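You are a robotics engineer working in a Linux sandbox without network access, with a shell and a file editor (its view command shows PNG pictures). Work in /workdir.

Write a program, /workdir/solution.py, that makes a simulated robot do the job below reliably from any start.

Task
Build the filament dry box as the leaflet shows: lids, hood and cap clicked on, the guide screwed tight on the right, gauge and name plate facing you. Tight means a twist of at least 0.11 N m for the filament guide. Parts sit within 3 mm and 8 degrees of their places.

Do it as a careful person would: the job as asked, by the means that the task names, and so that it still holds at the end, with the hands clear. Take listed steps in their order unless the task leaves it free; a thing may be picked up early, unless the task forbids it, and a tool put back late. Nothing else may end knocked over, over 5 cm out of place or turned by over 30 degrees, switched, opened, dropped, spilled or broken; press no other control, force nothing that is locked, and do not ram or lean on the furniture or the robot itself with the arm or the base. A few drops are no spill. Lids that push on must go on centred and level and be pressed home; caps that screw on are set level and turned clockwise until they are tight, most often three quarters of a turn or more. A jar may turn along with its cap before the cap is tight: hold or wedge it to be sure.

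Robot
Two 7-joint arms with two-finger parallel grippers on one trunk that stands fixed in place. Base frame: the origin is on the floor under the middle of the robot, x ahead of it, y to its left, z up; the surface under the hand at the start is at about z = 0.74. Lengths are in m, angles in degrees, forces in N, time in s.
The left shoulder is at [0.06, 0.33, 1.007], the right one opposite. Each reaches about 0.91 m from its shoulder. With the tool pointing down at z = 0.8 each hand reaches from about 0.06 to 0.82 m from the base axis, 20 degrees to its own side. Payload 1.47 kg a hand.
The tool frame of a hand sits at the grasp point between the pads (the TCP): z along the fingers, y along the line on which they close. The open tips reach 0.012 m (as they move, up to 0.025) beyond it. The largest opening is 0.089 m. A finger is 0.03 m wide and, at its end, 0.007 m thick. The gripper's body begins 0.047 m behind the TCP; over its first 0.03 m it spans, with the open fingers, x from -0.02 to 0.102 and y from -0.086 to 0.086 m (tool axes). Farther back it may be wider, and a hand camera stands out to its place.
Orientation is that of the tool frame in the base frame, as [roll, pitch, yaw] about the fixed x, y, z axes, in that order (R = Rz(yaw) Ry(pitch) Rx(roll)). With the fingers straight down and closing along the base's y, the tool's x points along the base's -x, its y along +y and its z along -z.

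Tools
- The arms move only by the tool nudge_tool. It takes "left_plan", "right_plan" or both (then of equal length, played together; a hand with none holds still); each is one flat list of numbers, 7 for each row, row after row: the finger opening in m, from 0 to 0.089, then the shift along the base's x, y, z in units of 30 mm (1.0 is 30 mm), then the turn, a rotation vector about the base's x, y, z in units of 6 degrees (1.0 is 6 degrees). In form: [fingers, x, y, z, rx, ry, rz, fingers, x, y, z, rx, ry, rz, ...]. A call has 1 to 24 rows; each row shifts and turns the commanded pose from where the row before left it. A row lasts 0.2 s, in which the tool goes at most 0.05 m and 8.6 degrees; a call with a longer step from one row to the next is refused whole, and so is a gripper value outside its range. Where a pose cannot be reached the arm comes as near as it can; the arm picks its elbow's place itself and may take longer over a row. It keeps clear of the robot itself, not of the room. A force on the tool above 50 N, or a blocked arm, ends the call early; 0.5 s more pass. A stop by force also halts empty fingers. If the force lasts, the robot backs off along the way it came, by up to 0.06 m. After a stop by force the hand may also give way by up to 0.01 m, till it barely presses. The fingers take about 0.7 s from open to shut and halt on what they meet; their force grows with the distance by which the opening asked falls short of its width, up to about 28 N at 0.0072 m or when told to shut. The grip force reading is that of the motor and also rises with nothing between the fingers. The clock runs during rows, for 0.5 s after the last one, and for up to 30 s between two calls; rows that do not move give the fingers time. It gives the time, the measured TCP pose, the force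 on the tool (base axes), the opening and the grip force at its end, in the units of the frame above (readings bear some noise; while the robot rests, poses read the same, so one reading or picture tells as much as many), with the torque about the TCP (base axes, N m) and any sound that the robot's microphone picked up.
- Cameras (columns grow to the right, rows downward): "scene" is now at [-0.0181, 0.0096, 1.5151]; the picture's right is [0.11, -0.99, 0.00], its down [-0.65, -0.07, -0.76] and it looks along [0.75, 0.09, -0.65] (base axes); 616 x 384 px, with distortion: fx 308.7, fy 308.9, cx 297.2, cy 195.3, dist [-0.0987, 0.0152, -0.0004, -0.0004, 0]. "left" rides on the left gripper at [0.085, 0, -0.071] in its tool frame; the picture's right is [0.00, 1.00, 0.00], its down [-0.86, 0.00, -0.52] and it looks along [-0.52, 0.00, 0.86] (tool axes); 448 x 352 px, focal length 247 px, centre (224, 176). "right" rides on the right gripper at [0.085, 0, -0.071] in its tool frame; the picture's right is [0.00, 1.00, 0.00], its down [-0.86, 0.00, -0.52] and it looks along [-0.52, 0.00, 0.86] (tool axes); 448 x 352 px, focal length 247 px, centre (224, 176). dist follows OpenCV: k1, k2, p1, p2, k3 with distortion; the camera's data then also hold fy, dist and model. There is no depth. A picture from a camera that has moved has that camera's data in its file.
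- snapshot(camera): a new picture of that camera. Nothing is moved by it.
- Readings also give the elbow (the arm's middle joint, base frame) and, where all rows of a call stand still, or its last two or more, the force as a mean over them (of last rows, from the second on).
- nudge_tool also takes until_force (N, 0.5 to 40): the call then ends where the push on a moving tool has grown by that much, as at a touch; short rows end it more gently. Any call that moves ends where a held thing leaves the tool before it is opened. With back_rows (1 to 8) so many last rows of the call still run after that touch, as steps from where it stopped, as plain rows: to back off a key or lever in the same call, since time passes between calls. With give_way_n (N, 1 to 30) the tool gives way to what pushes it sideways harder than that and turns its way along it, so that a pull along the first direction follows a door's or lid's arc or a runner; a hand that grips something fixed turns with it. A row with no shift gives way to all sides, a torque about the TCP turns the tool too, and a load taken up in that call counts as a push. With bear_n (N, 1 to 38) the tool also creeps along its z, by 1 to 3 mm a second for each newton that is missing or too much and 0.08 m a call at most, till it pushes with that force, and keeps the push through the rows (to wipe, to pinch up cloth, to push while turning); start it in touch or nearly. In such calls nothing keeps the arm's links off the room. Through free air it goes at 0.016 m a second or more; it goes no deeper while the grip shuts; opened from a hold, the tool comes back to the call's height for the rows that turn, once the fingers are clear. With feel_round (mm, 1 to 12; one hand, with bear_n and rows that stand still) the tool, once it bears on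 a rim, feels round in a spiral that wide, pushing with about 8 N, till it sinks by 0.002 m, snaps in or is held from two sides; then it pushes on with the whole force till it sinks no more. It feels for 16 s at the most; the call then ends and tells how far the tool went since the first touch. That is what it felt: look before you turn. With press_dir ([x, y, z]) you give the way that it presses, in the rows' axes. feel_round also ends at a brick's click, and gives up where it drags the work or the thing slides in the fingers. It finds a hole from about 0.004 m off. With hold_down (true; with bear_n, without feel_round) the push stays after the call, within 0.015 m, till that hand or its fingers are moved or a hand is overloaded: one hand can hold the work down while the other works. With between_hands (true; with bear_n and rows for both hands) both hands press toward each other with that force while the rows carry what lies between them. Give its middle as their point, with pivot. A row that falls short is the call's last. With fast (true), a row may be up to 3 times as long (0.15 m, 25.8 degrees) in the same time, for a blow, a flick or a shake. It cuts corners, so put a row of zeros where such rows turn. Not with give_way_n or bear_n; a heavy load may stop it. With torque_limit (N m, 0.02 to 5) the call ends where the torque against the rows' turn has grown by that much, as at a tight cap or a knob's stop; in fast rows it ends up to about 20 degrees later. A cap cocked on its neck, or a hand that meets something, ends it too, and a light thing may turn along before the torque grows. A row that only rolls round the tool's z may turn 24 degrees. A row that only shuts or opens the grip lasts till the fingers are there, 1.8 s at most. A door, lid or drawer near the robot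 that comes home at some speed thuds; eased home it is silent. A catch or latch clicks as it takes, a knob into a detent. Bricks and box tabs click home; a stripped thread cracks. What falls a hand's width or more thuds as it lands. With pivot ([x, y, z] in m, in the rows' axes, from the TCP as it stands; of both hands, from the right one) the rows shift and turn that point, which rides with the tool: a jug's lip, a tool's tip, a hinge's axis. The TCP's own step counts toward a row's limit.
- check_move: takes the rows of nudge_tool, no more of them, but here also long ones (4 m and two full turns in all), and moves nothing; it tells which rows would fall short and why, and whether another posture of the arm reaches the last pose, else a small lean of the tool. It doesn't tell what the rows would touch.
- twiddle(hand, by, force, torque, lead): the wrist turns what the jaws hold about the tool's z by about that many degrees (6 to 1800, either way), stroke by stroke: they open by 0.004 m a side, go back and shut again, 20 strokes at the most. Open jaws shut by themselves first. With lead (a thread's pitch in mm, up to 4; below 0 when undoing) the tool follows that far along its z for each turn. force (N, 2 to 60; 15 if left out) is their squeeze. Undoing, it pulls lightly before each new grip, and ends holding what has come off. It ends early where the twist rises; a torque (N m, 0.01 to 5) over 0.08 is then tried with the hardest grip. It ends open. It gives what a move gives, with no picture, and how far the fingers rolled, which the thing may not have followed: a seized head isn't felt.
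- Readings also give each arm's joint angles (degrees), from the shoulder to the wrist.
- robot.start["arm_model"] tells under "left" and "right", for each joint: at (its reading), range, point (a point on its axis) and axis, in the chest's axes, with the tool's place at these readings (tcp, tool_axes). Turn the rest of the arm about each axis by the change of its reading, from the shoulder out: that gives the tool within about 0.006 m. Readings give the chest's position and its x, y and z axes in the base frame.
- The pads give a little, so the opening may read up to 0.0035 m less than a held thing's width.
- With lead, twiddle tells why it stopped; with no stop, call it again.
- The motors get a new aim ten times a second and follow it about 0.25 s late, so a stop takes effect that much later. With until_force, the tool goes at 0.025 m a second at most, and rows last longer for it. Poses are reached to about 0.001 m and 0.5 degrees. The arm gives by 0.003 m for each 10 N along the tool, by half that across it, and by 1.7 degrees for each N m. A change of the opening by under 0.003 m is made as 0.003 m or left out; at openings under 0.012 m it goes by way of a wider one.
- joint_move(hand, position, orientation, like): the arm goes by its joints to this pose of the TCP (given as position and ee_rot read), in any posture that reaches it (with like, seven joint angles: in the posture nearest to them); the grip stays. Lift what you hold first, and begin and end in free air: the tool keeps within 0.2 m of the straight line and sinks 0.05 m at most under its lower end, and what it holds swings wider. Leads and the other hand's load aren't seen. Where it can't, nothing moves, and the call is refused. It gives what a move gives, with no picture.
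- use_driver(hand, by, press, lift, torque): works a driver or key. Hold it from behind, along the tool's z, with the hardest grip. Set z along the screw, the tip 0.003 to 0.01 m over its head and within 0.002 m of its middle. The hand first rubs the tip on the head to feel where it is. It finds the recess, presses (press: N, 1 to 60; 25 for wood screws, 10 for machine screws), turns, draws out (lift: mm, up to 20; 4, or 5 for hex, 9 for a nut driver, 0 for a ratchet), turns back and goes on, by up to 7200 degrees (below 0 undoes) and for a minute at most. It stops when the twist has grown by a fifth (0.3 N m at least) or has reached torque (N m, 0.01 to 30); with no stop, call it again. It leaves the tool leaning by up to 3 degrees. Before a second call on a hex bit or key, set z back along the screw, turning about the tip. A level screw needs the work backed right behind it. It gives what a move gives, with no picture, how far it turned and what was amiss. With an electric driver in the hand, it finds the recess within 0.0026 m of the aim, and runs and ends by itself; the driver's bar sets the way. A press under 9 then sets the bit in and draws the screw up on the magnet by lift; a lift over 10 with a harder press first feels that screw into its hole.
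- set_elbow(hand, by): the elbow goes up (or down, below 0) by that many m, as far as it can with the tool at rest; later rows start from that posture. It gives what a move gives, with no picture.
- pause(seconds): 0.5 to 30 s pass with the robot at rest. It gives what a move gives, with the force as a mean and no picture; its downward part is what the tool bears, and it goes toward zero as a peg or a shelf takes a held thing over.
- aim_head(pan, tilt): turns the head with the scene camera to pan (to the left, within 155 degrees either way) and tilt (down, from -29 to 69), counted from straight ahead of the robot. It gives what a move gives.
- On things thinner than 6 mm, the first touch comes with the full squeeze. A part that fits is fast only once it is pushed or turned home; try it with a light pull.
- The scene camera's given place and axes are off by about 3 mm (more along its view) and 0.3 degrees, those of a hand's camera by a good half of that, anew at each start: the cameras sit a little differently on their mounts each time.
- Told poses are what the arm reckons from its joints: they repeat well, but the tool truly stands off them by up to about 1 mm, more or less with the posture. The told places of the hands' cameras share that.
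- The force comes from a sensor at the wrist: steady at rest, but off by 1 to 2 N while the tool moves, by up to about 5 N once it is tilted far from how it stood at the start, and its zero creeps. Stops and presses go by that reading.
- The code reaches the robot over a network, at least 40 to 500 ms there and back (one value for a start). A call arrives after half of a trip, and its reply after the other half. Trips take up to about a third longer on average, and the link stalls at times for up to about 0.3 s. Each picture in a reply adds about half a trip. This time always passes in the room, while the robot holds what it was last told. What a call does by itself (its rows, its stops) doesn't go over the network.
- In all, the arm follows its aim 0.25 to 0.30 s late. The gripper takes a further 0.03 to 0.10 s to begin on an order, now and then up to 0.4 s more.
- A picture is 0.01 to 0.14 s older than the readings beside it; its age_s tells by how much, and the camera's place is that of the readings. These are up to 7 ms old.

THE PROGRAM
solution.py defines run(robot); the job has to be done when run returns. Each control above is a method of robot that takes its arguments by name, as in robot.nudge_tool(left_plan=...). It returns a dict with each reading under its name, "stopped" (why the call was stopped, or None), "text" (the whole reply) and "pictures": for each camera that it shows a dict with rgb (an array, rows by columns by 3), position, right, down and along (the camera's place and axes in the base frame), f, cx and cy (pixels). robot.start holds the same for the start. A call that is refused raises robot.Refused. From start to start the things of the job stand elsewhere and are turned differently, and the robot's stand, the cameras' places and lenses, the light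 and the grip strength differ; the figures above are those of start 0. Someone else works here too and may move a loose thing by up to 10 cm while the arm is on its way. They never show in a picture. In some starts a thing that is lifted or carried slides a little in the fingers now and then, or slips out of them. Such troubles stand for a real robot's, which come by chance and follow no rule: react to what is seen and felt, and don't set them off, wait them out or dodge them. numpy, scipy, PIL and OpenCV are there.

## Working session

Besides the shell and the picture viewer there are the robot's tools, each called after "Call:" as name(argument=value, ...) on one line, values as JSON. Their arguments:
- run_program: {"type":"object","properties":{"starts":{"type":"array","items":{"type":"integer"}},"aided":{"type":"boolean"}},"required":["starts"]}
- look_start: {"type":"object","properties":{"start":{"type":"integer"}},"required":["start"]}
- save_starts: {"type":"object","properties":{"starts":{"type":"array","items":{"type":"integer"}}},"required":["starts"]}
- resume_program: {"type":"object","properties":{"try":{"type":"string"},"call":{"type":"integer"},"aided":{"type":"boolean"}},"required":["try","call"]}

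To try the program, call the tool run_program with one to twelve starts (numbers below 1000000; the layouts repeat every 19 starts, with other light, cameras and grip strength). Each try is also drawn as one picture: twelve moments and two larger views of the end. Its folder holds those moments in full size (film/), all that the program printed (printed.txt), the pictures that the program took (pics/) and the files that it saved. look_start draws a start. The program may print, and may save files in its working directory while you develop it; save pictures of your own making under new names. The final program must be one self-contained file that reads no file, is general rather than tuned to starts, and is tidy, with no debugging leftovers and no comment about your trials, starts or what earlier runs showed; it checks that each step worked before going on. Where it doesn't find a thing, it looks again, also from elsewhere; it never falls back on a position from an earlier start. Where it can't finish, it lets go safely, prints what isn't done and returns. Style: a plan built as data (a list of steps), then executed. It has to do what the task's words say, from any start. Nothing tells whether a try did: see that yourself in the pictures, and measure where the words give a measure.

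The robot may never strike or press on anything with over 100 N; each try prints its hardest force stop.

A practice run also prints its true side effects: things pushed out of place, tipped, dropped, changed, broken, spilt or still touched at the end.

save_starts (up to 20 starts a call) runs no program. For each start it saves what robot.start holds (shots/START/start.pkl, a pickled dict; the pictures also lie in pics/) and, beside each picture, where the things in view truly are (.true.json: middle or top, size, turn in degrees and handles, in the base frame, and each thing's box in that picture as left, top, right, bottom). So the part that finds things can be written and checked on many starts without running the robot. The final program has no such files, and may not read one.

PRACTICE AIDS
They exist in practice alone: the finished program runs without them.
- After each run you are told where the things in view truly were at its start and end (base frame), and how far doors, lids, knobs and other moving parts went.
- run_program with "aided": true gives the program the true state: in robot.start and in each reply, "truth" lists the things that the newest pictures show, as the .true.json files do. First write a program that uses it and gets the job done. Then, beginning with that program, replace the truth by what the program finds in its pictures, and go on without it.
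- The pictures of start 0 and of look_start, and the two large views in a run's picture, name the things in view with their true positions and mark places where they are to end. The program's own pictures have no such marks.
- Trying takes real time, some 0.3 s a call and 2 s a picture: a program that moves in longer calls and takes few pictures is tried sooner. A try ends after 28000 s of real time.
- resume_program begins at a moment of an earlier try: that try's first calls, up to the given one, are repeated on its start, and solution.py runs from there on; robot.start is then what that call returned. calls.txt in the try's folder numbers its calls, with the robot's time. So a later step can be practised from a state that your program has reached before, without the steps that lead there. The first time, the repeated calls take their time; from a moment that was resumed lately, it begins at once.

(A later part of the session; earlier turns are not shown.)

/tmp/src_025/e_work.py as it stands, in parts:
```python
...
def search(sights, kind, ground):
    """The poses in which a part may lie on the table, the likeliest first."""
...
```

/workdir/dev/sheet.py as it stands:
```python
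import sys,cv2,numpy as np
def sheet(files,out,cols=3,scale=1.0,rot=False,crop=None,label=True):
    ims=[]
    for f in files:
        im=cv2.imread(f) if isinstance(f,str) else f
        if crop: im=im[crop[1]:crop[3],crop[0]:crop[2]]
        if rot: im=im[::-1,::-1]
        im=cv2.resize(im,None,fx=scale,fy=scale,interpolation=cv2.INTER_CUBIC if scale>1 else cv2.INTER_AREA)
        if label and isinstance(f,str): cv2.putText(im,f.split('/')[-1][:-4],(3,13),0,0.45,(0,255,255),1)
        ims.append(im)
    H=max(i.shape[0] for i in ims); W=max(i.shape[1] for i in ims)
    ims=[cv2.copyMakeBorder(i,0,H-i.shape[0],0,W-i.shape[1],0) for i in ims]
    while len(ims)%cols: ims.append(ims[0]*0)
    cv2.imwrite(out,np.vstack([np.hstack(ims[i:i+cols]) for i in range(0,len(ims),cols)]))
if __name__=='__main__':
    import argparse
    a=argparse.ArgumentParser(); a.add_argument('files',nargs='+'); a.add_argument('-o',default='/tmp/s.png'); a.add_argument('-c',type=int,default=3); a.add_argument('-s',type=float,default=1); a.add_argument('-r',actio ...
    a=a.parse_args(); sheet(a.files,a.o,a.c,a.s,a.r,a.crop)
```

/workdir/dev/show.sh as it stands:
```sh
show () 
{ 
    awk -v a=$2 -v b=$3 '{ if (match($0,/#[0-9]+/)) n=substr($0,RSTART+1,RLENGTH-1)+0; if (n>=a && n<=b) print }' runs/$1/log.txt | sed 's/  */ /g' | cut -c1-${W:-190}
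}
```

```bash
cd /workdir; sed -n 262,296p src/j_job.py; . dev/show.sh; W=200 show 038_start122 225 420
```

```text
        ways = [turn(Z, yaw) @ rest for rest in rests for yaw in range(0, 360, 360 if thing.kind.stands_round(rest) else 30)]
        for place in places[np.argsort(away)[:(away < 0.35).sum()]]:
            poses = [shift(*place) @ T for T in ways if self.fits(thing, shift(*place) @ T, room)]
            if poses:
                yield poses

    def plan(self, thing, goal, bodies):
        """The next transfer: straight to the goal, by way of another place, a slide, or turning the part over."""
        kind = thing.kind
        route = functools.partial(self.planner.route, kind, thing.T, goal, bodies)
        transfer = route()
        if not transfer:
            spots = sum(self.spots(thing, kind.rests[:1], 0.015), [])
            transfer = route(spots)
        if not transfer and kind.hauls:
            transfer = self.planner.haul(kind, thing.T, goal, bodies, spots, lambda T: self.fits(thing, T))
        if not transfer and kind.spare:
            rests = kind.rests[:2] if kind.axis is not None else kind.rests + [T @ turn(Z, 180) for T in kind.rests[1:]]
            transfer = route(sum(itertools.islice(self.spots(thing, rests, 0.05), 0, 18, 3), []), kind.spare)
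        return transfer

    def approach(self, thing, goal):
        """Brings a hand over a thing for the next leg of its way to the goal."""
        seen_by = None
        for _ in range(5):
            transfer = self.plan(thing, goal, self.bodies(thing))
            if not transfer:
                raise NoWay(f"no way to bring the {thing.kind.name} to its place")
            hold, opening, way = transfer.pick
            arm, hover = self.arms[hold.hand], frame(way * HOVER) @ hold.tool
            if seen_by is arm and distance(arm.pose, hover) < 0.03 and np.linalg.norm(twist_between(arm.pose, hover)) < 20:
                return arm, transfer
            if thing.kind.large and transfer.goal is goal and seen_by is not arm:
                self.locate_box(arm, self.study(self.foot.centre + 0.12 * Z, hands=[hold.hand]).look())
            seen_by = self.travel(hold.hand, hover, hold.q, opening)
 #225 pause l t516 p [691.2 176.5 823.4] F [0.2, 0.0, 0.3] M [0.0, 0.03, 0.01] g 0.0 22.7 q [ 9 36 6 95 -4 37 2]
 #226 nudge l t518 p [691.9 176.4 823.2] F [-1.5, 0.3, 5.0] M [0.02, 0.04, 0.01] g 0.0 22.6 q [ 9 36 6 95 -4 37 2]
 #227 nudge l t519 p [691.8 176.4 822.9] F [-1.5, 0.2, 9.1] M [0.04, 0.09, 0.02] g 0.0 22.1 q [ 9 36 6 95 -4 37 2]
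 #228 nudge l t521 p [691.4 176.5 822.8] F [-0.7, 0.0, 12.7] M [0.02, 0.11, 0.01] g 0.0 21.9 q [ 9 36 6 96 -4 36 2]
 #229 nudge l t523 p [691.2 176.3 821.9] F [-1.6, 0.2, 16.3] M [0.04, 0.16, 0.02] g 0.0 21.9 HEARD snap q [ 9 36 5 96 -5 35 2]
 #230 nudge l t525 p [691.2 176.2 822.3] F [0.0, -0.4, 2.7] M [0.08, 0.05, 0.03] g 0.0 21.9 q [ 9 36 5 95 -5 37 2]
 #231 nudge l t527 p [677.5 179.6 885.8] F [0.1, -0.3, 0.1] M [0.05, 0.01, 0.01] g 0.0 23.1 q [ 8 28 6 97 -4 43 1]
 #232 pause l t528 p [677.6 179.7 885.6] F [-0.1, -0.3, 0.0] M [0.05, -0.03, 0.01] g 0.0 23.2 q [ 8 28 6 97 -4 43 1]
== place lid 232 528.2 cpu 122
 #232 plan lid l2 lean 15/15 open 0.055/0.043 q [ -6 19 2 137 2 10 -7] to [682. 23.6 784.5] cpu 0
 #233 nudge l t532 p [534.4 365. 832.1] F [0.0, -0.3, 0.1] M [0.06, -0.01, 0.03] g 0.0551 0.0 q [ -5 6 0 140 4 19 -8]
 #234 locate lid moved [ 0.4 -0.3 0. ] [0. 0. 0.] s0.54/1.00 L0.68 err [-0.1 0.8 0.4] tilt 0/0 
 #234 plan lid l2 lean 15/15 open 0.055/0.043 q [ -6 19 2 137 2 10 -7] to [682. 23.6 784.5] cpu 0
 #235 nudge l t534 p [535.6 363.9 832.1] F [-0.1, -0.1, -0.1] M [0.03, -0.03, 0.02] g 0.0551 0.0 q [ -4 6 0 140 3 19 -7]
 #236 nudge l t538 p [551.3 363.6 773.6] F [-0.2, -0.1, 0.2] M [0.02, -0.02, 0.02] g 0.0551 0.1 q [ -4 18 1 137 4 11 -7]
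 #237 locate lid moved [ 0.2 -0.1 0. ] [0. 0. 0.] s0.55/1.00 L0.70 err [0.2 0.7 0.4] tilt 0/0 
 #238 nudge l t541 p [552.4 363.8 769.3] F [0.3, -0.1, 0.1] M [0.02, 0.03, 0.01] g 0.0551 0.1 q [ -5 19 1 137 4 9 -8]
 #239 nudge l t542 p [552.4 363.8 769.3] F [0.0, -0.1, 0.2] M [0.03, -0.01, 0.02] g 0.0314 28.3 q [ -5 19 1 137 4 9 -8]
 #240 nudge l t548 p [678.5 25.9 833.2] F [0.1, -0.6, -0.1] M [0.09, 0.01, 0.03] g 0.0314 28.2 q [20 41 8 86 -6 39 0]
 #241 nudge l t550 p [678.5 26. 833.2] F [0.1, -0.5, -0.1] M [0.07, 0.01, 0.03] g 0.0314 27.7 q [20 41 8 86 -6 39 0]
 #242 held lid moved [-0.5 0.1 0.1] [-0.1 -0. 0. ] s0.53/0.89 L0.53 err [0.2 0.2 0.4] tilt 0/0 
 #242 locate foot moved [ 0.2 -0.1 0. ] [ 0. 0. -0.] s0.43/0.44 L0.42 err [ 0.2 0.4 -0.3] tilt 0/0 yaw 0.0 
 #243 nudge l t552 p [679.6 25. 833.2] F [0.0, -0.4, -0.1] M [0.06, -0.01, 0.03] g 0.0314 27.9 q [20 41 8 85 -6 39 0]
 #244 pause l t554 p [679.6 25. 833.3] F [-0.2, -0.5, 0.0] M [0.09, -0.03, 0.03] g 0.0314 28.2 q [20 41 8 85 -6 39 0]
 #245 nudge l t556 p [679.8 24.8 816.5] F [0.0, -0.1, 0.2] M [0.03, 0.0, 0.01] g 0.0314 28.0 STOP q [20 43 8 86 -6 37 0]
 #246 pause l t558 p [679.9 24.7 816.7] F [-0.1, 0.0, 0.0] M [0.02, -0.02, 0.01] g 0.0314 28.1 q [20 43 8 86 -6 37 0]
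 #247 nudge l t561 p [679.7 24.9 814.5] F [0.1, -0.8, 2.3] M [0.06, -0.02, 0.02] g 0.0314 28.3 q [20 43 8 86 -7 36 0]
 #247 down left 0.6
 #248 nudge l t562 p [679.6 24.9 812.9] F [-0.3, -0.1, 0.1] M [0.02, -0.04, 0.03] g 0.0432 0.1 q [20 43 8 86 -7 37 0]
 #249 nudge l t565 p [665.1 33.7 876.8] F [0.1, -0.4, 0.1] M [0.07, 0.01, 0.02] g 0.0432 0.0 q [19 35 8 89 -6 42 0]
 #250 locate foot moved [ 1.9 0.2 -0. ] [ 0. 0. -0.1] s0.40/0.62 L0.50 err [ 2. 0.6 -0.3] tilt 0/0 yaw -0.1 
 #250 result lid [ 22.4 -77.3 44.5] None
the foot is not where it was; looking again
 #251 nudge l t568 p [665.1 33.5 941.8] F [0.0, -0.4, 0.1] M [0.07, 0.0, 0.02] g 0.0432 0.0 q [19 31 9 84 -5 50 -1]
 #252 nudge l t570 p [665.3 33.1 978.3] F [0.1, -0.5, 0.1] M [0.08, 0.01, 0.03] g 0.0432 0.1 q [19 29 9 80 -5 56 -1]
 #253 joint l t572 p [ 572.9 491.5 1038.4] F [-0.1, -0.5, -0.1] M [0.07, -0.01, 0.05] g 0.0432 0.0 q [-13 -8 -7 125 16 34 -31]
 #254 nudge l t575 p [ 574.5 488.5 1041. ] F [-0.3, -0.5, -0.4] M [0.07, -0.05, 0.04] g 0.0888 0.1 q [-13 -8 -6 125 16 35 -30]
 #256 nudge l t578 p [ 754.6 390. 1040.3] F [0.3, -0.3, -0.1] M [0.03, 0.03, 0.02] g 0.0888 0.1 q [-8 22 2 89 3 39 -8]
 #258 nudge l t582 p [ 753.4 119.2 1040.4] F [0.1, -0.2, -0.2] M [0.03, 0.02, 0.02] g 0.0888 0.0 q [ 19 29 0 77 -14 45 27]
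 #260 joint l t585 p [ 493.7 279.7 1040.3] F [0.4, -0.1, 0.0] M [0.02, 0.05, 0.01] g 0.0888 0.1 q [ 5 -30 2 145 -5 34 11]
 #261 nudge l t587 p [ 494.5 280.2 1039.5] F [0.2, -0.5, 0.2] M [0.08, 0.04, 0.04] g 0.0888 0.0 q [ 5 -29 2 144 -5 34 11]
 #263 joint l t590 p [ 523.6 50.7 1039.8] F [0.2, -0.3, -0.3] M [0.05, 0.02, 0.03] g 0.0888 0.0 q [ 32 -5 4 120 -26 42 52]
 #264 nudge l t593 p [ 524.6 49.6 1039.7] F [0.3, -0.3, 0.0] M [0.05, 0.04, 0.03] g 0.0888 0.0 q [ 32 -5 4 120 -26 42 52]
 #266 joint l t596 p [ 379.5 500.1 1069.8] F [0.5, -0.5, 0.3] M [0.08, 0.09, 0.03] g 0.0888 0.2 q [-28 -30 -3 130 4 71 -31]
 #267 nudge r t600 p [ 573.6 -489.7 1040.4] F [0.3, -0.8, 0.5] M [0.1, 0.07, 0.05] g 0.0888 0.0 q [-19 -8 -1 125 18 35 -32]
 #269 nudge r t603 p [ 754. -390.7 1038.8] F [0.4, -0.2, 0.5] M [0.02, 0.08, 0.01] g 0.0888 0.0 q [-9 22 4 89 2 39 -7]
 #271 nudge r t607 p [ 754.3 -120.8 1040.8] F [0.6, -0.5, 0.3] M [0.07, 0.09, 0.03] g 0.0888 0.1 q [ 18 29 2 77 -15 46 27]
 #273 joint r t610 p [ 493.9 -280.3 1040.4] F [0.5, -0.6, 0.4] M [0.08, 0.1, 0.03] g 0.0888 0.0 q [ 5 -29 3 144 -5 34 11]
 #274 nudge r t612 p [ 494.3 -279.7 1039.1] F [0.4, -0.6, 0.6] M [0.07, 0.09, 0.04] g 0.0888 0.2 q [ 5 -29 2 144 -4 34 10]
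 #276 joint r t615 p [ 524. -50. 1039.8] F [0.6, -0.6, 0.7] M [0.08, 0.13, 0.04] g 0.0888 0.0 q [ 33 -5 4 120 -27 42 53]
 #277 nudge r t616 p [ 524.1 -50.5 1040.3] F [0.6, -0.7, 0.8] M [0.07, 0.13, 0.05] g 0.0888 0.2 q [ 32 -5 4 120 -27 42 53]
 #279 joint r t620 p [ 380. -500.4 1070.3] F [0.4, -0.3, 0.4] M [0.05, 0.04, -0.01] g 0.0888 0.0 q [-27 -30 -3 130 4 71 -31]
 #280 found spool m0 [499.2 505.3 800. ] err [-0.8 0.3 0. ] tilt 90/90 yaw -0.5
 #280 found roller rack m0 [489. 104.2 751.5] err [-2. 1.2 0.5] tilt 0/0 yaw 0.1
 #280 found hood m0 [ 708.8 -180.1 788.4] err [-1.2 -1.1 -0.6] tilt 90/90 yaw 0.0
 #280 found lid m0 [599.7 484.9 745.5] err [-0.3 0.9 0.5] tilt 0/180
 #280 found lid m0 [681.2 22.3 792. ] err [-0.8 -0.7 1. ] tilt 0/167
 #280 found guide m0 [ 491.8 -118.8 755. ] err [-1.2 0.2 0. ] tilt 0/0
 #280 found cap m0 [ 518.3 -206.5 748. ] err [-0.7 -0.5 0. ] tilt 0/0
 #280 found name plate m0 [470. -60.1 752. ] err [-1. -0.1 0. ] tilt 0/0 yaw 179.1
 #280 found gauge m0 [442.3 -8. 756. ] err [-0.7 0. 0. ] tilt 0/0 yaw 179.2
 #280 stock cpu 57 foot err [-0.6 -1.4 -0.3] tilt 0/0 yaw -0.1 unsure [] UNSEATED pot MISSING pot
 #281 pause r t652 p [ 380.4 -500.2 1070.3] F [0.5, -0.1, 0.4] M [0.02, 0.06, 0.0] g 0.0888 0.0 q [-27 -30 -3 130 4 71 -31]
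== place pot 281 652.0 cpu 182
no pot is to be seen; looking again
 #282 nudge l t655 p [ 543.7 520.1 1040.1] F [0.2, -0.5, 0.0] M [0.07, 0.03, 0.04] g 0.0888 0.1 q [-20 -11 -5 128 20 36 -38]
 #284 nudge l t658 p [ 724.6 419.5 1039.9] F [0.0, -0.2, 0.2] M [0.04, 0.03, 0.03] g 0.0888 0.1 q [-11 16 2 96 6 37 -12]
 #286 nudge l t662 p [ 723.7 150.3 1040.6] F [0.0, 0.0, -0.2] M [0.01, 0.0, 0.01] g 0.0888 0.0 q [ 15 20 3 90 -15 41 26]
 #288 joint l t664 p [ 463.8 309.9 1039.9] F [0.2, -0.1, 0.0] M [0.03, 0.03, 0.02] g 0.0888 0.3 q [ 2 -37 1 150 -2 36 4]
 #289 nudge l t666 p [ 463.9 309.9 1040. ] F [0.1, 0.2, -0.1] M [-0.03, 0.01, -0.01] g 0.0888 0.0 q [ 2 -37 1 150 -2 36 4]
 #291 joint l t670 p [ 493.9 81. 1039.8] F [0.1, -0.1, 0.1] M [0.02, 0.02, 0.01] g 0.0888 0.0 q [ 31 -13 4 129 -25 41 51]
 #292 nudge l t672 p [ 494.2 78.8 1039.9] F [0.1, -0.1, 0.0] M [0.03, 0.03, 0.03] g 0.0888 0.0 q [ 31 -13 4 128 -25 41 51]
 #294 joint l t676 p [ 379.8 500.2 1070. ] F [0.0, -0.2, -0.1] M [0.04, 0.0, 0.02] g 0.0888 0.0 q [-27 -30 -3 130 4 71 -31]
 #295 nudge r t678 p [ 543.3 -519.9 1039.2] F [0.6, -0.7, 0.3] M [0.08, 0.11, 0.05] g 0.0888 0.0 q [-20 -11 -5 128 20 36 -38]
 #297 nudge r t682 p [ 724.1 -419.4 1039.8] F [0.7, -0.8, 0.5] M [0.09, 0.13, 0.06] g 0.0888 0.1 q [-10 16 2 96 7 37 -13]
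 #299 nudge r t685 p [ 724.4 -150.3 1040.5] F [0.4, -0.9, 0.5] M [0.1, 0.1, 0.06] g 0.0888 0.0 q [ 15 21 2 90 -15 41 26]
 #301 joint r t688 p [ 463.9 -310.3 1040.1] F [0.8, -0.7, 0.5] M [0.09, 0.13, 0.04] g 0.0888 0.1 q [ 2 -37 1 150 -2 36 4]
 #302 nudge r t690 p [ 464.1 -310.3 1039.8] F [0.7, -0.7, 0.5] M [0.08, 0.11, 0.04] g 0.0888 0.0 q [ 2 -37 1 149 -2 36 4]
 #304 joint r t693 p [ 494.1 -79.6 1040.7] F [0.5, -0.9, 0.6] M [0.11, 0.1, 0.07] g 0.0888 0.0 q [ 30 -13 5 128 -25 42 50]
 #305 nudge r t695 p [ 494.3 -80.3 1039.8] F [0.5, -0.7, 0.5] M [0.07, 0.09, 0.05] g 0.0888 0.0 q [ 30 -13 5 129 -25 41 52]
 #307 joint r t698 p [ 379.7 -499.7 1069.9] F [0.3, -0.7, 0.3] M [0.11, 0.05, 0.0] g 0.0888 0.1 q [-27 -30 -3 130 4 71 -31]
 #308 found spool m0 [499.3 505. 800. ] err [-0.7 -0. 0. ] tilt 90/90 yaw 0.1
 #308 found roller rack m0 [489.4 104.2 751.5] err [-1.6 1.2 0.5] tilt 0/0 yaw -2.2
 #308 found hood m0 [ 709. -179.7 788.4] err [-1. -0.7 -0.6] tilt 90/90 yaw 0.1
 #308 found lid m0 [600. 484.8 745.5] err [-0. 0.8 0.5] tilt 0/180
 #308 found lid m0 [681.8 22.4 789.3] err [-0.2 -0.6 -1.7] tilt 0/176
 #308 found guide m0 [ 491.9 -119. 755. ] err [-1.1 -0. 0. ] tilt 0/0
 #308 found cap m0 [ 518.2 -206.6 748. ] err [-0.8 -0.6 0. ] tilt 0/0
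 #308 found name plate m0 [469.9 -60.4 752. ] err [-1.1 -0.4 0. ] tilt 0/0 yaw 179.8
 #308 found gauge m0 [442.5 -8.1 756. ] err [-0.5 -0.1 0. ] tilt 0/0 yaw 179.2
 #308 stock cpu 44 foot err [-0.8 -0.5 -0.3] tilt 0/0 yaw 0.2 unsure [] MISSING pot
 #309 pause r t730 p [ 380. -499.5 1069.9] F [0.1, -0.7, 0.2] M [0.11, 0.01, 0.0] g 0.0888 0.1 q [-27 -30 -3 130 4 71 -31]
== place pot 309 730.2 cpu 227
no pot is to be seen; looking again
 #310 nudge l t733 p [ 583.8 560.3 1040.3] F [0.7, -0.2, -0.1] M [0.05, 0.08, 0.02] g 0.0888 0.0 q [-21 0 -6 116 22 39 -42]
 #312 nudge l t736 p [ 763.7 460. 1039.8] F [0.4, -0.3, 0.0] M [0.05, 0.05, 0.04] g 0.0888 0.0 q [-10 26 -2 82 11 42 -18]
 #314 nudge l t740 p [ 763.7 190.1 1039.7] F [0.5, -0.7, 0.1] M [0.1, 0.08, 0.05] g 0.0888 0.2 q [16 27 -5 82 -7 42 16]
 #316 joint l t743 p [ 503.9 350.2 1040. ] F [0.5, -0.8, 0.2] M [0.11, 0.09, 0.06] g 0.0888 0.0 q [ -2 -28 -1 144 2 33 -4]
 #317 nudge l t745 p [ 504.1 350.1 1040.2] F [0.6, -0.5, -0.1] M [0.07, 0.06, 0.04] g 0.0888 0.1 q [ -2 -28 -1 143 2 34 -4]
 #319 nudge l t748 p [ 534.5 119.6 1039.8] F [0.2, -0.2, 0.0] M [0.04, 0.04, 0.02] g 0.0888 0.1 q [ -3 -12 29 128 -12 36 35]
 #321 joint l t752 p [ 379.5 499.8 1070. ] F [0.4, -0.6, -0.2] M [0.1, 0.05, 0.03] g 0.0888 0.0 q [-27 -30 -3 130 4 71 -31]
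 #322 nudge r t755 p [ 583.9 -560.3 1040.1] F [0.2, -0.5, 0.3] M [0.07, 0.04, 0.03] g 0.0888 0.0 q [-21 0 -6 116 23 39 -42]
 #324 nudge r t758 p [ 763.4 -459.9 1040.2] F [0.4, -0.7, 0.5] M [0.1, 0.09, 0.05] g 0.0888 0.2 q [-10 26 -3 82 11 42 -18]
 #326 nudge r t762 p [ 764.6 -190.3 1040.4] F [0.6, -0.5, 0.3] M [0.07, 0.09, 0.03] g 0.0888 0.0 q [16 27 -5 81 -7 42 16]
 #328 joint r t765 p [ 503.7 -350. 1040. ] F [0.7, -0.3, 0.3] M [0.05, 0.1, 0.02] g 0.0888 0.0 q [ -2 -28 -1 143 2 34 -4]
 #329 nudge r t767 p [ 503.9 -350.1 1040.1] F [0.1, -0.5, 0.6] M [0.07, 0.04, 0.03] g 0.0888 0.1 q [ -2 -28 -1 144 2 33 -4]
 #331 nudge r t770 p [ 534.4 -119.5 1040. ] F [0.4, -0.8, 0.6] M [0.11, 0.1, 0.06] g 0.0888 0.1 q [ -4 -13 30 128 -12 36 36]
 #333 joint r t774 p [ 380.1 -500.2 1070.6] F [0.2, -0.5, 0.1] M [0.08, 0.01, 0.0] g 0.0888 0.2 q [-27 -30 -3 130 4 71 -31]
 #334 found spool m0 [499.1 504.6 800. ] err [-0.9 -0.4 0. ] tilt 90/90 yaw -1.4
 #334 found roller rack m0 [489.2 102.6 751.5] err [-1.8 -0.4 0.5] tilt 0/0 yaw 0.2
 #334 found hood m0 [ 708.7 -179.5 788.4] err [-1.3 -0.5 -0.6] tilt 90/90 yaw -0.1
 #334 found lid m0 [599.7 485.3 745.4] err [-0.3 1.3 0.4] tilt 0/0
 #334 found lid m0 [684.5 22.1 785.3] err [ 2.5 -0.9 -5.7] tilt 0/165
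 #334 found guide m0 [ 491.9 -118.9 755. ] err [-1.1 0.1 0. ] tilt 0/0
 #334 found cap m0 [ 518.2 -206.5 748. ] err [-0.8 -0.5 0. ] tilt 0/0
 #334 found name plate m0 [469.4 -59.9 752. ] err [-1.6 0.1 0. ] tilt 0/0 yaw -179.7
 #334 found gauge m0 [442.5 -8.7 756. ] err [-0.5 -0.7 0. ] tilt 0/0 yaw -179.3
 #334 stock cpu 48 foot err [-0.3 -0.5 -0.3] tilt 0/0 yaw -0.0 unsure [] MISSING pot
 #335 pause r t806 p [ 380.5 -499.9 1070.5] F [0.2, -0.6, 0.2] M [0.1, 0.02, 0.0] g 0.0888 0.1 q [-27 -30 -3 130 4 71 -31]
== place pot 335 805.5 cpu 276
no pot is to be seen; looking again
 #336 nudge l t808 p [ 574.3 490.8 1039.9] F [0.2, -0.5, -0.3] M [0.08, 0.01, 0.03] g 0.0888 0.1 q [-19 -8 -1 124 17 35 -32]
 #338 nudge l t812 p [ 752.9 390.1 1039.8] F [0.5, -0.6, -0.1] M [0.1, 0.07, 0.05] g 0.0888 0.1 q [-9 21 4 90 2 38 -7]
 #340 nudge l t816 p [ 754.2 118.9 1039.9] F [0.2, -0.6, -0.1] M [0.08, 0.02, 0.04] g 0.0888 0.0 q [ 18 29 2 77 -15 45 27]
 #342 joint l t819 p [ 494.1 280.3 1040. ] F [0.3, -0.8, -0.1] M [0.13, 0.04, 0.06] g 0.0888 0.0 q [ 5 -29 2 144 -4 34 11]
 #343 nudge l t820 p [ 494. 280.3 1040. ] F [0.0, -0.9, 0.0] M [0.14, 0.01, 0.07] g 0.0888 0.2 q [ 5 -29 3 144 -5 35 11]
 #345 joint l t824 p [ 524.1 50.8 1040.1] F [0.1, -0.5, 0.0] M [0.05, 0.02, 0.03] g 0.0888 0.0 q [ 33 -5 3 120 -27 42 53]
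 #346 nudge l t826 p [ 523.8 49.1 1040.2] F [0.0, -0.4, 0.2] M [0.06, 0.01, 0.03] g 0.0888 0.0 q [ 33 -5 3 120 -27 42 53]
 #348 joint l t830 p [ 379.6 499.7 1070.3] F [0.1, -0.2, 0.4] M [0.05, 0.02, 0.0] g 0.0888 0.0 q [-28 -30 -3 130 4 71 -31]
 #349 nudge r t833 p [ 573.8 -489.6 1040.4] F [0.2, -0.8, 0.4] M [0.1, 0.05, 0.06] g 0.0888 0.0 q [-19 -8 -1 125 18 35 -32]
 #351 nudge r t836 p [ 754. -390.3 1039.5] F [0.5, -0.7, 0.3] M [0.1, 0.08, 0.05] g 0.0888 0.0 q [-9 22 4 89 2 39 -7]
 #353 nudge r t840 p [ 753.9 -119.8 1040.3] F [0.3, -0.9, 0.3] M [0.12, 0.05, 0.08] g 0.0888 0.0 q [ 18 29 2 77 -15 45 27]
 #355 joint r t843 p [ 493.7 -279.8 1040.3] F [0.2, -0.8, 0.4] M [0.1, 0.04, 0.06] g 0.0888 0.1 q [ 6 -29 2 144 -5 34 11]
 #356 nudge r t845 p [ 493.9 -279.6 1040.2] F [0.1, -1.0, 0.7] M [0.13, 0.06, 0.08] g 0.0888 0.1 q [ 6 -29 2 144 -5 34 11]
 #358 joint r t848 p [ 524.3 -51.1 1039.7] F [0.6, -0.7, 0.7] M [0.09, 0.12, 0.04] g 0.0888 0.0 q [ 31 -5 5 120 -26 42 52]
 #359 nudge r t851 p [ 524. -49.2 1040.5] F [0.3, -0.8, 0.8] M [0.11, 0.08, 0.06] g 0.0888 0.0 q [ 32 -5 5 120 -26 42 52]
 #361 joint r t854 p [ 379.8 -500.3 1069.8] F [0.3, -0.5, 0.3] M [0.1, 0.03, 0.0] g 0.0888 0.0 q [-27 -30 -3 130 4 71 -31]
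 #362 found spool m0 [499.9 504.5 800. ] err [-0.1 -0.5 0. ] tilt 90/90 yaw 0.0
 #362 found roller rack m0 [488.8 104.5 751.5] err [-2.2 1.5 0.5] tilt 0/0 yaw -0.0
 #362 found hood m0 [ 708.7 -179.9 788.4] err [-1.3 -0.9 -0.6] tilt 90/90 yaw 0.0
 #362 found lid m0 [600. 485.1 745.4] err [0. 1.1 0.4] tilt 0/0
 #362 found lid m0 [681.3 22.5 791.5] err [-0.7 -0.5 0.5] tilt 0/166
 #362 found guide m0 [ 491.7 -118.9 755. ] err [-1.3 0.1 0. ] tilt 0/0
 #362 found cap m0 [ 518.1 -206.7 748. ] err [-0.9 -0.7 0. ] tilt 0/0
 #362 found name plate m0 [469.8 -59.8 752. ] err [-1.2 0.2 0. ] tilt 0/0 yaw 179.4
 #362 found gauge m0 [442.4 -8.1 756. ] err [-0.6 -0.1 0. ] tilt 0/0 yaw 179.2
 #362 stock cpu 49 foot err [-0.9 -0.5 -0.3] tilt 0/0 yaw 0.1 unsure [] MISSING pot
 #363 pause r t886 p [ 380.3 -500.1 1069.8] F [0.2, -0.7, 0.2] M [0.13, 0.02, 0.01] g 0.0888 0.1 q [-27 -30 -3 130 4 71 -31]
== place pot 363 886.2 cpu 325
no pot is to be seen; looking again
 #364 nudge l t889 p [ 543.5 520.7 1039.9] F [0.2, -0.8, -0.4] M [0.12, -0.01, 0.05] g 0.0888 0.1 q [-20 -11 -5 128 20 36 -38]
 #366 nudge l t892 p [ 724.5 419.6 1039.9] F [0.3, -0.5, -0.1] M [0.08, 0.02, 0.03] g 0.0888 0.1 q [-11 17 2 96 6 37 -12]
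 #368 nudge l t896 p [ 724.3 150. 1040.1] F [0.4, -0.7, -0.1] M [0.1, 0.04, 0.05] g 0.0888 0.1 q [ 14 21 3 90 -15 41 26]
 #370 joint l t899 p [ 463.8 310.5 1040.4] F [0.6, -0.7, 0.0] M [0.09, 0.08, 0.05] g 0.0888 0.1 q [ 2 -37 1 150 -2 36 5]
 #371 nudge l t901 p [ 464.3 309. 1040.1] F [0.2, -0.7, -0.1] M [0.09, 0.03, 0.05] g 0.0888 0.0 q [ 2 -37 1 149 -2 36 4]
 #373 joint l t904 p [ 493.9 80.8 1040.4] F [0.5, -0.5, 0.1] M [0.08, 0.07, 0.03] g 0.0888 0.1 q [ 31 -13 4 129 -25 41 51]
 #374 nudge l t907 p [ 494. 79.9 1039.2] F [0.6, -0.8, 0.0] M [0.12, 0.08, 0.06] g 0.0888 0.1 q [ 31 -13 4 128 -25 41 51]
 #376 joint l t910 p [ 379.3 500.6 1070.3] F [0.5, -0.7, 0.5] M [0.13, 0.09, 0.01] g 0.0888 0.0 q [-27 -30 -3 130 4 71 -31]
 #377 nudge r t913 p [ 544. -519.8 1039.5] F [0.1, -0.7, 0.6] M [0.09, 0.05, 0.05] g 0.0888 0.0 q [-20 -11 -5 128 19 36 -38]
 #379 nudge r t916 p [ 724.1 -419.7 1040.2] F [-0.2, -1.0, 0.3] M [0.14, -0.02, 0.07] g 0.0888 0.0 q [-10 16 2 96 6 37 -13]
 #381 nudge r t920 p [ 724.2 -150.9 1041. ] F [0.5, -0.7, 0.5] M [0.1, 0.1, 0.06] g 0.0888 0.0 q [ 15 20 3 90 -15 41 26]
 #383 joint r t923 p [ 463.7 -309.8 1040.2] F [0.5, -0.7, 0.6] M [0.1, 0.12, 0.06] g 0.0888 0.1 q [ 2 -37 1 149 -2 37 5]
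 #384 nudge r t924 p [ 463.7 -309.8 1040.2] F [0.4, -0.8, 0.3] M [0.11, 0.08, 0.06] g 0.0888 0.1 q [ 2 -37 1 149 -2 36 5]
 #386 joint r t928 p [ 494.3 -80.7 1040.4] F [0.2, -1.1, 0.5] M [0.14, 0.06, 0.09] g 0.0888 0.1 q [ 30 -13 5 128 -25 41 51]
 #387 nudge r t930 p [ 493.8 -79. 1040. ] F [-0.1, -1.0, 0.5] M [0.13, 0.04, 0.07] g 0.0888 0.1 q [ 30 -13 5 129 -25 41 51]
 #389 joint r t934 p [ 379.6 -500. 1070.2] F [0.2, -0.4, 0.5] M [0.08, 0.03, 0.01] g 0.0888 0.0 q [-27 -30 -3 130 4 71 -31]
 #390 found spool m0 [499.4 505.6 800. ] err [-0.6 0.6 0. ] tilt 90/90 yaw -0.0
 #390 found roller rack m0 [489. 104.2 751.5] err [-2. 1.2 0.5] tilt 0/0 yaw 0.1
 #390 found hood m0 [ 709.1 -179.7 788.4] err [-0.9 -0.7 -0.6] tilt 90/90 yaw 0.0
 #390 found lid m0 [600. 484.9 745.5] err [0. 0.9 0.5] tilt 0/180
 #390 found lid m0 [682.1 22.7 789.2] err [ 0.1 -0.3 -1.8] tilt 0/154
 #390 found guide m0 [ 492.1 -118.8 755. ] err [-0.9 0.2 0. ] tilt 0/0
 #390 found cap m0 [ 518.4 -206.6 748. ] err [-0.6 -0.6 0. ] tilt 0/0
 #390 found name plate m0 [469.9 -60.4 752. ] err [-1.1 -0.4 0. ] tilt 0/0 yaw 179.8
 #390 found gauge m0 [442.7 -8. 756. ] err [-0.3 0. 0. ] tilt 0/0 yaw 178.4
 #390 stock cpu 45 foot err [-0.7 -0.9 -0.3] tilt 0/0 yaw 0.3 unsure [] MISSING pot
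 #391 pause r t966 p [ 380. -499.7 1070.1] F [0.2, -0.5, 0.5] M [0.09, 0.03, 0.01] g 0.0888 0.1 q [-27 -30 -3 130 4 71 -31]
== place pot 391 965.9 cpu 371
no pot is to be seen; looking again
 #392 nudge l t969 p [ 583.4 560.2 1039.8] F [0.7, -0.6, -0.2] M [0.09, 0.08, 0.04] g 0.0888 0.1 q [-21 -1 -6 116 23 38 -42]
 #394 nudge l t972 p [ 764.1 460.2 1039.5] F [0.3, -0.6, 0.1] M [0.09, 0.05, 0.05] g 0.0888 0.1 q [-10 26 -2 82 11 42 -18]
 #396 nudge l t976 p [ 764.1 189.7 1041.1] F [0.3, -0.7, -0.1] M [0.1, 0.04, 0.06] g 0.0888 0.1 q [16 27 -5 81 -7 42 17]
 #398 joint l t980 p [ 504.2 348.8 1040.2] F [0.4, -0.5, -0.3] M [0.08, 0.03, 0.05] g 0.0888 0.1 q [ -2 -28 -1 143 2 33 -4]
 #399 nudge l t982 p [ 503.7 351.2 1040.1] F [0.8, -0.6, -0.2] M [0.08, 0.08, 0.05] g 0.0888 0.0 q [ -2 -28 -1 143 2 34 -4]
 #401 nudge l t986 p [ 533.9 120.1 1039.7] F [0.7, -0.5, -0.1] M [0.06, 0.08, 0.04] g 0.0888 0.0 q [ -3 -13 30 128 -13 36 35]
 #403 joint l t989 p [ 379.9 500.3 1070.5] F [0.7, -0.4, 0.0] M [0.07, 0.12, 0.02] g 0.0888 0.0 q [-28 -30 -3 130 4 71 -31]
 #404 nudge r t992 p [ 583.4 -560.1 1040. ] F [0.3, -1.0, 0.1] M [0.15, 0.04, 0.07] g 0.0888 0.0 q [-21 -1 -6 116 22 38 -42]
 #406 nudge r t995 p [ 764. -460.1 1039.6] F [0.3, -1.2, 0.7] M [0.18, 0.08, 0.08] g 0.0888 0.0 q [-10 26 -2 82 11 42 -18]
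 #408 nudge r t999 p [ 764.5 -189.4 1039.9] F [0.5, -0.7, 0.5] M [0.1, 0.1, 0.06] g 0.0888 0.0 q [16 27 -5 81 -7 42 17]
 #410 joint r t1002 p [ 503.5 -349.9 1039.8] F [0.5, -1.0, 0.4] M [0.15, 0.09, 0.09] g 0.0888 0.0 q [ -2 -28 -1 143 2 34 -4]
 #411 nudge r t1004 p [ 504. -350.2 1040.2] F [0.5, -0.9, 0.3] M [0.14, 0.09, 0.07] g 0.0888 0.0 q [ -2 -28 -1 143 2 34 -4]
 #413 nudge r t1007 p [ 534.7 -120. 1040.4] F [0.1, -1.1, 0.6] M [0.16, 0.05, 0.09] g 0.0888 0.1 q [ -4 -12 30 127 -13 36 36]
 #415 joint r t1010 p [ 379.6 -500.3 1070.3] F [0.1, -0.8, 0.6] M [0.16, 0.0, 0.01] g 0.0888 0.1 q [-28 -30 -3 130 4 71 -31]
 #416 found spool m0 [499. 504.3 800. ] err [-1. -0.7 0. ] tilt 90/90 yaw -1.4
 #416 found roller rack m0 [489.3 102.3 751.5] err [-1.7 -0.7 0.5] tilt 0/0 yaw 0.2
 #416 found hood m0 [ 708.6 -179.7 788.4] err [-1.4 -0.7 -0.6] tilt 90/90 yaw -0.1
 #416 found lid m0 [599.7 485.2 745.4] err [-0.3 1.2 0.4] tilt 0/0
 #416 found lid m0 [685. 22.2 784. ] err [ 3. -0.8 -7. ] tilt 0/156
 #416 found guide m0 [ 491.8 -118.9 755. ] err [-1.2 0.1 0. ] tilt 0/0
 #416 found cap m0 [ 518. -206.7 748. ] err [-1. -0.7 0. ] tilt 0/0
 #416 found name plate m0 [469.5 -60. 752. ] err [-1.5 -0. 0. ] tilt 0/0 yaw 180.0
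 #416 found gauge m0 [683.5 22.7 747. ] err [240.5 30.7 -9. ] tilt 0/90 yaw -132.5
 #416 stock cpu 48 foot err [-0.5 -0.6 -0.3] tilt 0/0 yaw 0.2 unsure ['gauge'] MISSING pot
 #417 pause r t1042 p [ 380.1 -500. 1069.8] F [0.0, -0.6, 0.5] M [0.11, -0.01, 0.02] g 0.0888 0.1 q [-27 -30 -3 130 4 71 -31]
== place pot 417 1042.2 cpu 419
no pot is to be seen; looking again
LEFT [('place', 'pot'), ('place', 'lid'), ('click', 'lid'), ('place', 'lid'), ('click', 'lid'), ('place', 'gauge'), ('place', 'name plate'), ('place', 'spool'), ('place', 'hood'), ('click', 'hood'), (
```

```bash
cd /workdir; cat > /tmp/f1.py <<'E'
import re,glob,collections,numpy as np
rows=[]
for f in sorted(glob.glob('runs/0[23]*/log.txt')):
    for l in open(f):
        m=re.search(r'#(\d+) locate (foot|hood|guide) +moved \[(.*?)\] \[(.*?)\] s([\d.]+)/([\d.]+) L([\d.]+) err \[(.*?)\]',l)
        if m:
            e=np.array(m[8].split(),float); mv=np.array(m[3].split(),float)
            rows.append((m[2],f.split('/')[1],int(m[1]),float(m[5]),float(m[6]),float(m[7]),np.hypot(*e[:2]),np.hypot(*mv[:2])))
for k in('foot','hood','guide'):
    R=[r for r in rows if r[0]==k]
    good=[r for r in R if r[6]<2.5]; bad=[r for r in R if r[6]>=2.5]
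    print(k,len(good),len(bad),'good score pct',np.percentile([r[3] for r in good],[0,1,5,25,50]).round(2),'L',np.percentile([r[5] for r in good],[0,1,5,25,50]).round(2))
    print('  low good',[(r[1][:3]+r[1][9:],r[2],r[3],r[4],r[5],round(r[6],1)) for r in good if r[3]<0.44][:25])
    print('  bad',[(r[1][:3]+r[1][9:],r[2],r[3],r[4],r[5],round(r[6],1)) for r in bad][:30])
E
python3 /tmp/f1.py | sed 's/np.float64//g'; ls runs/038_start122 | grep -E "^(11[01]|250|242)"; python3 dev/sheet.py runs/038_start122/111_locate_foot.jpg runs/038_start122/250_locate_foot.jpg runs/038_start123/101_locate_foot.jpg runs/038_start123/223_locate_foot.jpg -o /tmp/s.png -c 2 -s 1
```

```text
foot 1133 79 good score pct [0.09 0.43 0.47 0.57 0.62] L [0.03 0.22 0.37 0.48 0.54]
  low good [('02557', 139, 0.43, 0.33, 0.37, (0.9)), ('02564', 190, 0.43, 0.35, 0.39, (1.0)), ('02564', 198, 0.43, 0.54, 0.51, (0.8)), ('02568', 617, 0.09, 0.02, 0.12, (1.8)), ('02787', 109, 0.43, 0.67, 0.62, (1.3)), ('02787', 393, 0.43, 0.5, 0.46, (1.4)), ('038122', 111, 0.4, 0.57, 0.49, (0.8)), ('038122', 242, 0.43, 0.44, 0.42, (0.4)), ('038122', 250, 0.4, 0.62, 0.5, (2.1)), ('038123', 93, 0.41, 0.36, 0.38, (0.8)), ('038123', 215, 0.39, 0.37, 0.37, (1.3)), ('038123', 285, 0.42, 0.56, 0.47, (2.3)), ('038129', 145, 0.43, 0.36, 0.42, (0.3))]
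  bad [('02444', 258, 0.68, 0.65, 0.55, (2.5)), ('02557', 248, 0.69, 0.48, 0.55, (2.6)), ('02557', 258, 0.7, 0.66, 0.6, (2.6)), ('02557', 295, 0.76, 0.16, 0.03, (3.0)), ('02557', 302, 0.74, 0.19, 0.15, (3.7)), ('02566', 151, 0.31, 0.55, 0.44, (8.8)), ('02566', 278, 0.24, 0.45, 0.43, (13.8)), ('02566', 326, 0.19, 0.13, 0.2, (13.9)), ('02566', 376, 0.23, 0.38, 0.32, (10.6)), ('02566', 426, 0.23, 0.5, 0.45, (18.5)), ('02566', 475, 0.28, 0.46, 0.44, (14.6)), ('02566', 526, 0.24, 0.49, 0.43, (20.1)), ('02566', 576, 0.22, 0.4, 0.41, (18.7)), ('02567', 68, 0.65, 0.76, 0.61, (2.6)), ('02567', 104, 0.6, 0.47, 0.5, (3.0)), ('02567', 115, 0.59, 0.68, 0.59, (3.0)), ('02567', 183, 0.61, 0.52, 0.47, (3.0)), ('02567', 194, 0.6, 0.69, 0.54, (2.9)), ('02567', 345, 0.72, 0.41, 0.47, (2.6)), ('02567', 484, 0.69, 0.3, 0.44, (2.5)), ('02567', 552, 0.59, 0.54, 0.44, (2.5)), ('02568', 40, 0.61, 0.67, 0.62, (2.7)), ('02568', 47, 0.64, 0.82, 0.65, (3.5)), ('02568', 85, 0.47, 0.43, 0.54, (2.7)), ('02568', 92, 0.55, 0.68, 0.63, (3.2)), ('02568', 175, 0.6, 0.49, 0.55, (3.1)), ('02568', 177, 0.6, 0.5, 0.55, (3.2)), ('02568', 184, 0.57, 0.63, 0.62, (3.3)), ('02568', 194, 0.52, 0.48, 0.54, (2.7)), ('02568', 201, 0.54, 0.7, 0.59, (3.1))]
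hood 493 71 good score pct [0.39 0.45 0.55 0.67 0.74] L [0.08 0.09 0.12 0.26 0.45]
  low good [('02792', 328, 0.39, 0.88, 0.56, (1.1))]
  bad [('02444', 311, 0.73, 0.52, 0.58, (2.6)), ('02557', 320, 0.8, 0.84, 0.59, (3.2)), ('02557', 323, 0.78, 0.71, 0.5, (3.1)), ('02557', 425, 0.77, 0.67, 0.17, (2.8)), ('02560', 418, 0.57, 1.0, 0.59, (2.5)), ('02560', 421, 0.55, 0.89, 0.58, (2.6)), ('02564', 460, 0.57, 0.7, 0.56, (3.4)), ('02564', 463, 0.7, 0.49, 0.5, (3.1)), ('02565', 376, 0.59, 0.7, 0.34, (3.1)), ('02565', 386, 0.54, 0.75, 0.27, (3.1)), ('02565', 595, 0.58, 0.7, 0.3, (2.6)), ('02565', 608, 0.63, 0.76, 0.28, (3.2)), ('02565', 618, 0.51, 0.79, 0.27, (3.7)), ('02567', 530, 0.68, 0.65, 0.63, (2.6)), ('02567', 533, 0.8, 0.59, 0.46, (2.5)), ('02567', 574, 0.79, 0.9, 0.46, (2.6)), ('02567', 577, 0.85, 0.82, 0.39, (2.9)), ('02567', 920, 0.6, 0.74, 0.34, (2.7)), ('02567', 930, 0.72, 0.85, 0.28, (2.8)), ('02568', 781, 0.74, 0.91, 0.4, (3.0)), ('02568', 810, 0.79, 0.29, 0.1, (2.8)), ('02568', 820, 0.81, 0.28, 0.09, (2.5)), ('02568', 831, 0.75, 0.56, 0.45, (2.9)), ('02571', 579, 0.63, 0.64, 0.66, (3.7)), ('02571', 582, 0.85, 0.62, 0.54, (2.9)), ('02571', 603, 0.63, 0.5, 0.58, (4.0)), ('02571', 606, 0.65, 0.5, 0.58, (3.5)), ('02571', 633, 0.71, 0.4, 0.15, (2.9)), ('02571', 640, 0.76, 0.59, 0.24, (3.3)), ('02571', 863, 0.77, 0.51, 0.16, (2.7))]
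guide 778 38 good score pct [0.43 0.44 0.48 0.58 0.64] L [0.12 0.3  0.46 0.65 0.66]
  low good [('02564', 697, 0.43, 1.0, 0.65, (0.6)), ('02565', 496, 0.43, 1.0, 0.63, (2.4)), ('02784', 497, 0.43, 1.0, 0.64, (1.1))]
  bad [('02557', 385, 0.02, 1.0, 0.0, (64.1)), ('02557', 630, 0.46, 0.99, 0.64, (2.5)), ('02565', 392, 0.5, 1.0, 0.65, (2.5)), ('02565', 410, 0.46, 1.0, 0.64, (2.7)), ('02565', 427, 0.47, 1.0, 0.64, (2.7)), ('02565', 444, 0.43, 1.0, 0.63, (3.3)), ('02565', 462, 0.43, 1.0, 0.63, (3.2)), ('02565', 479, 0.47, 1.0, 0.63, (3.2)), ('02565', 513, 0.43, 1.0, 0.64, (2.9)), ('02565', 530, 0.4, 1.0, 0.63, (2.8)), ('02565', 547, 0.44, 1.0, 0.65, (2.7)), ('02565', 564, 0.45, 1.0, 0.65, (2.8)), ('02567', 597, 0.64, 1.0, 0.62, (2.6)), ('02567', 600, 0.07, 1.0, 0.0, (85.7)), ('02568', 802, 0.63, 1.0, 0.66, (2.6)), ('02568', 831, 0.19, 1.0, 0.15, (23.5)), ('02569', 779, 0.51, 1.0, 0.53, (8.5)), ('02569', 781, 0.44, 1.0, 0.55, (4.5)), ('02569', 783, 0.56, 1.0, 0.55, (7.6)), ('02569', 785, 0.44, 1.0, 0.56, (4.8)), ('02569', 788, 0.43, 1.0, 0.59, (2.6)), ('02569', 825, 0.46, 1.0, 0.55, (7.2)), ('02569', 828, 0.4, 1.0, 0.58, (5.9)), ('02569', 864, 0.47, 1.0, 0.55, (6.9)), ('02569', 867, 0.4, 1.0, 0.59, (5.5)), ('02569', 901, 0.44, 1.0, 0.6, (5.3)), ('02569', 904, 0.44, 1.0, 0.6, (4.2)), ('02569', 1004, 0.46, 1.0, 0.55, (7.3)), ('02569', 1007, 0.4, 1.0, 0.57, (6.8)), ('02569', 1043, 0.51, 1.0, 0.56, (7.4))]
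111_locate_foot.jpg
111_locate_foot.pkl
242_held_lid.jpg
242_held_lid.pkl
242_locate_foot.jpg
242_locate_foot.pkl
250_locate_foot.jpg
250_locate_foot.pkl[ WARN:0@0.014] global loadsave.cpp:275 findDecoder imread_('runs/038_start123/101_locate_foot.jpg'): can't open/read file: check file path/integrity
Traceback (most recent call last):
  File "/workdir/dev/sheet.py", line 18, in <module>
    a=a.parse_args(); sheet(a.files,a.o,a.c,a.s,a.r,a.crop)
                      ~~~~~^^^^^^^^^^^^^^^^^^^^^^^^^^^^^^^^
  File "/workdir/dev/sheet.py", line 8, in sheet
    im=cv2.resize(im,None,fx=scale,fy=scale,interpolation=cv2.INTER_CUBIC if scale>1 else cv2.INTER_AREA)
cv2.error: OpenCV(4.12.0) /io/opencv/modules/imgproc/src/resize.cpp:4208: error: (-215:Assertion failed) !ssize.empty() in function 'resize'
```

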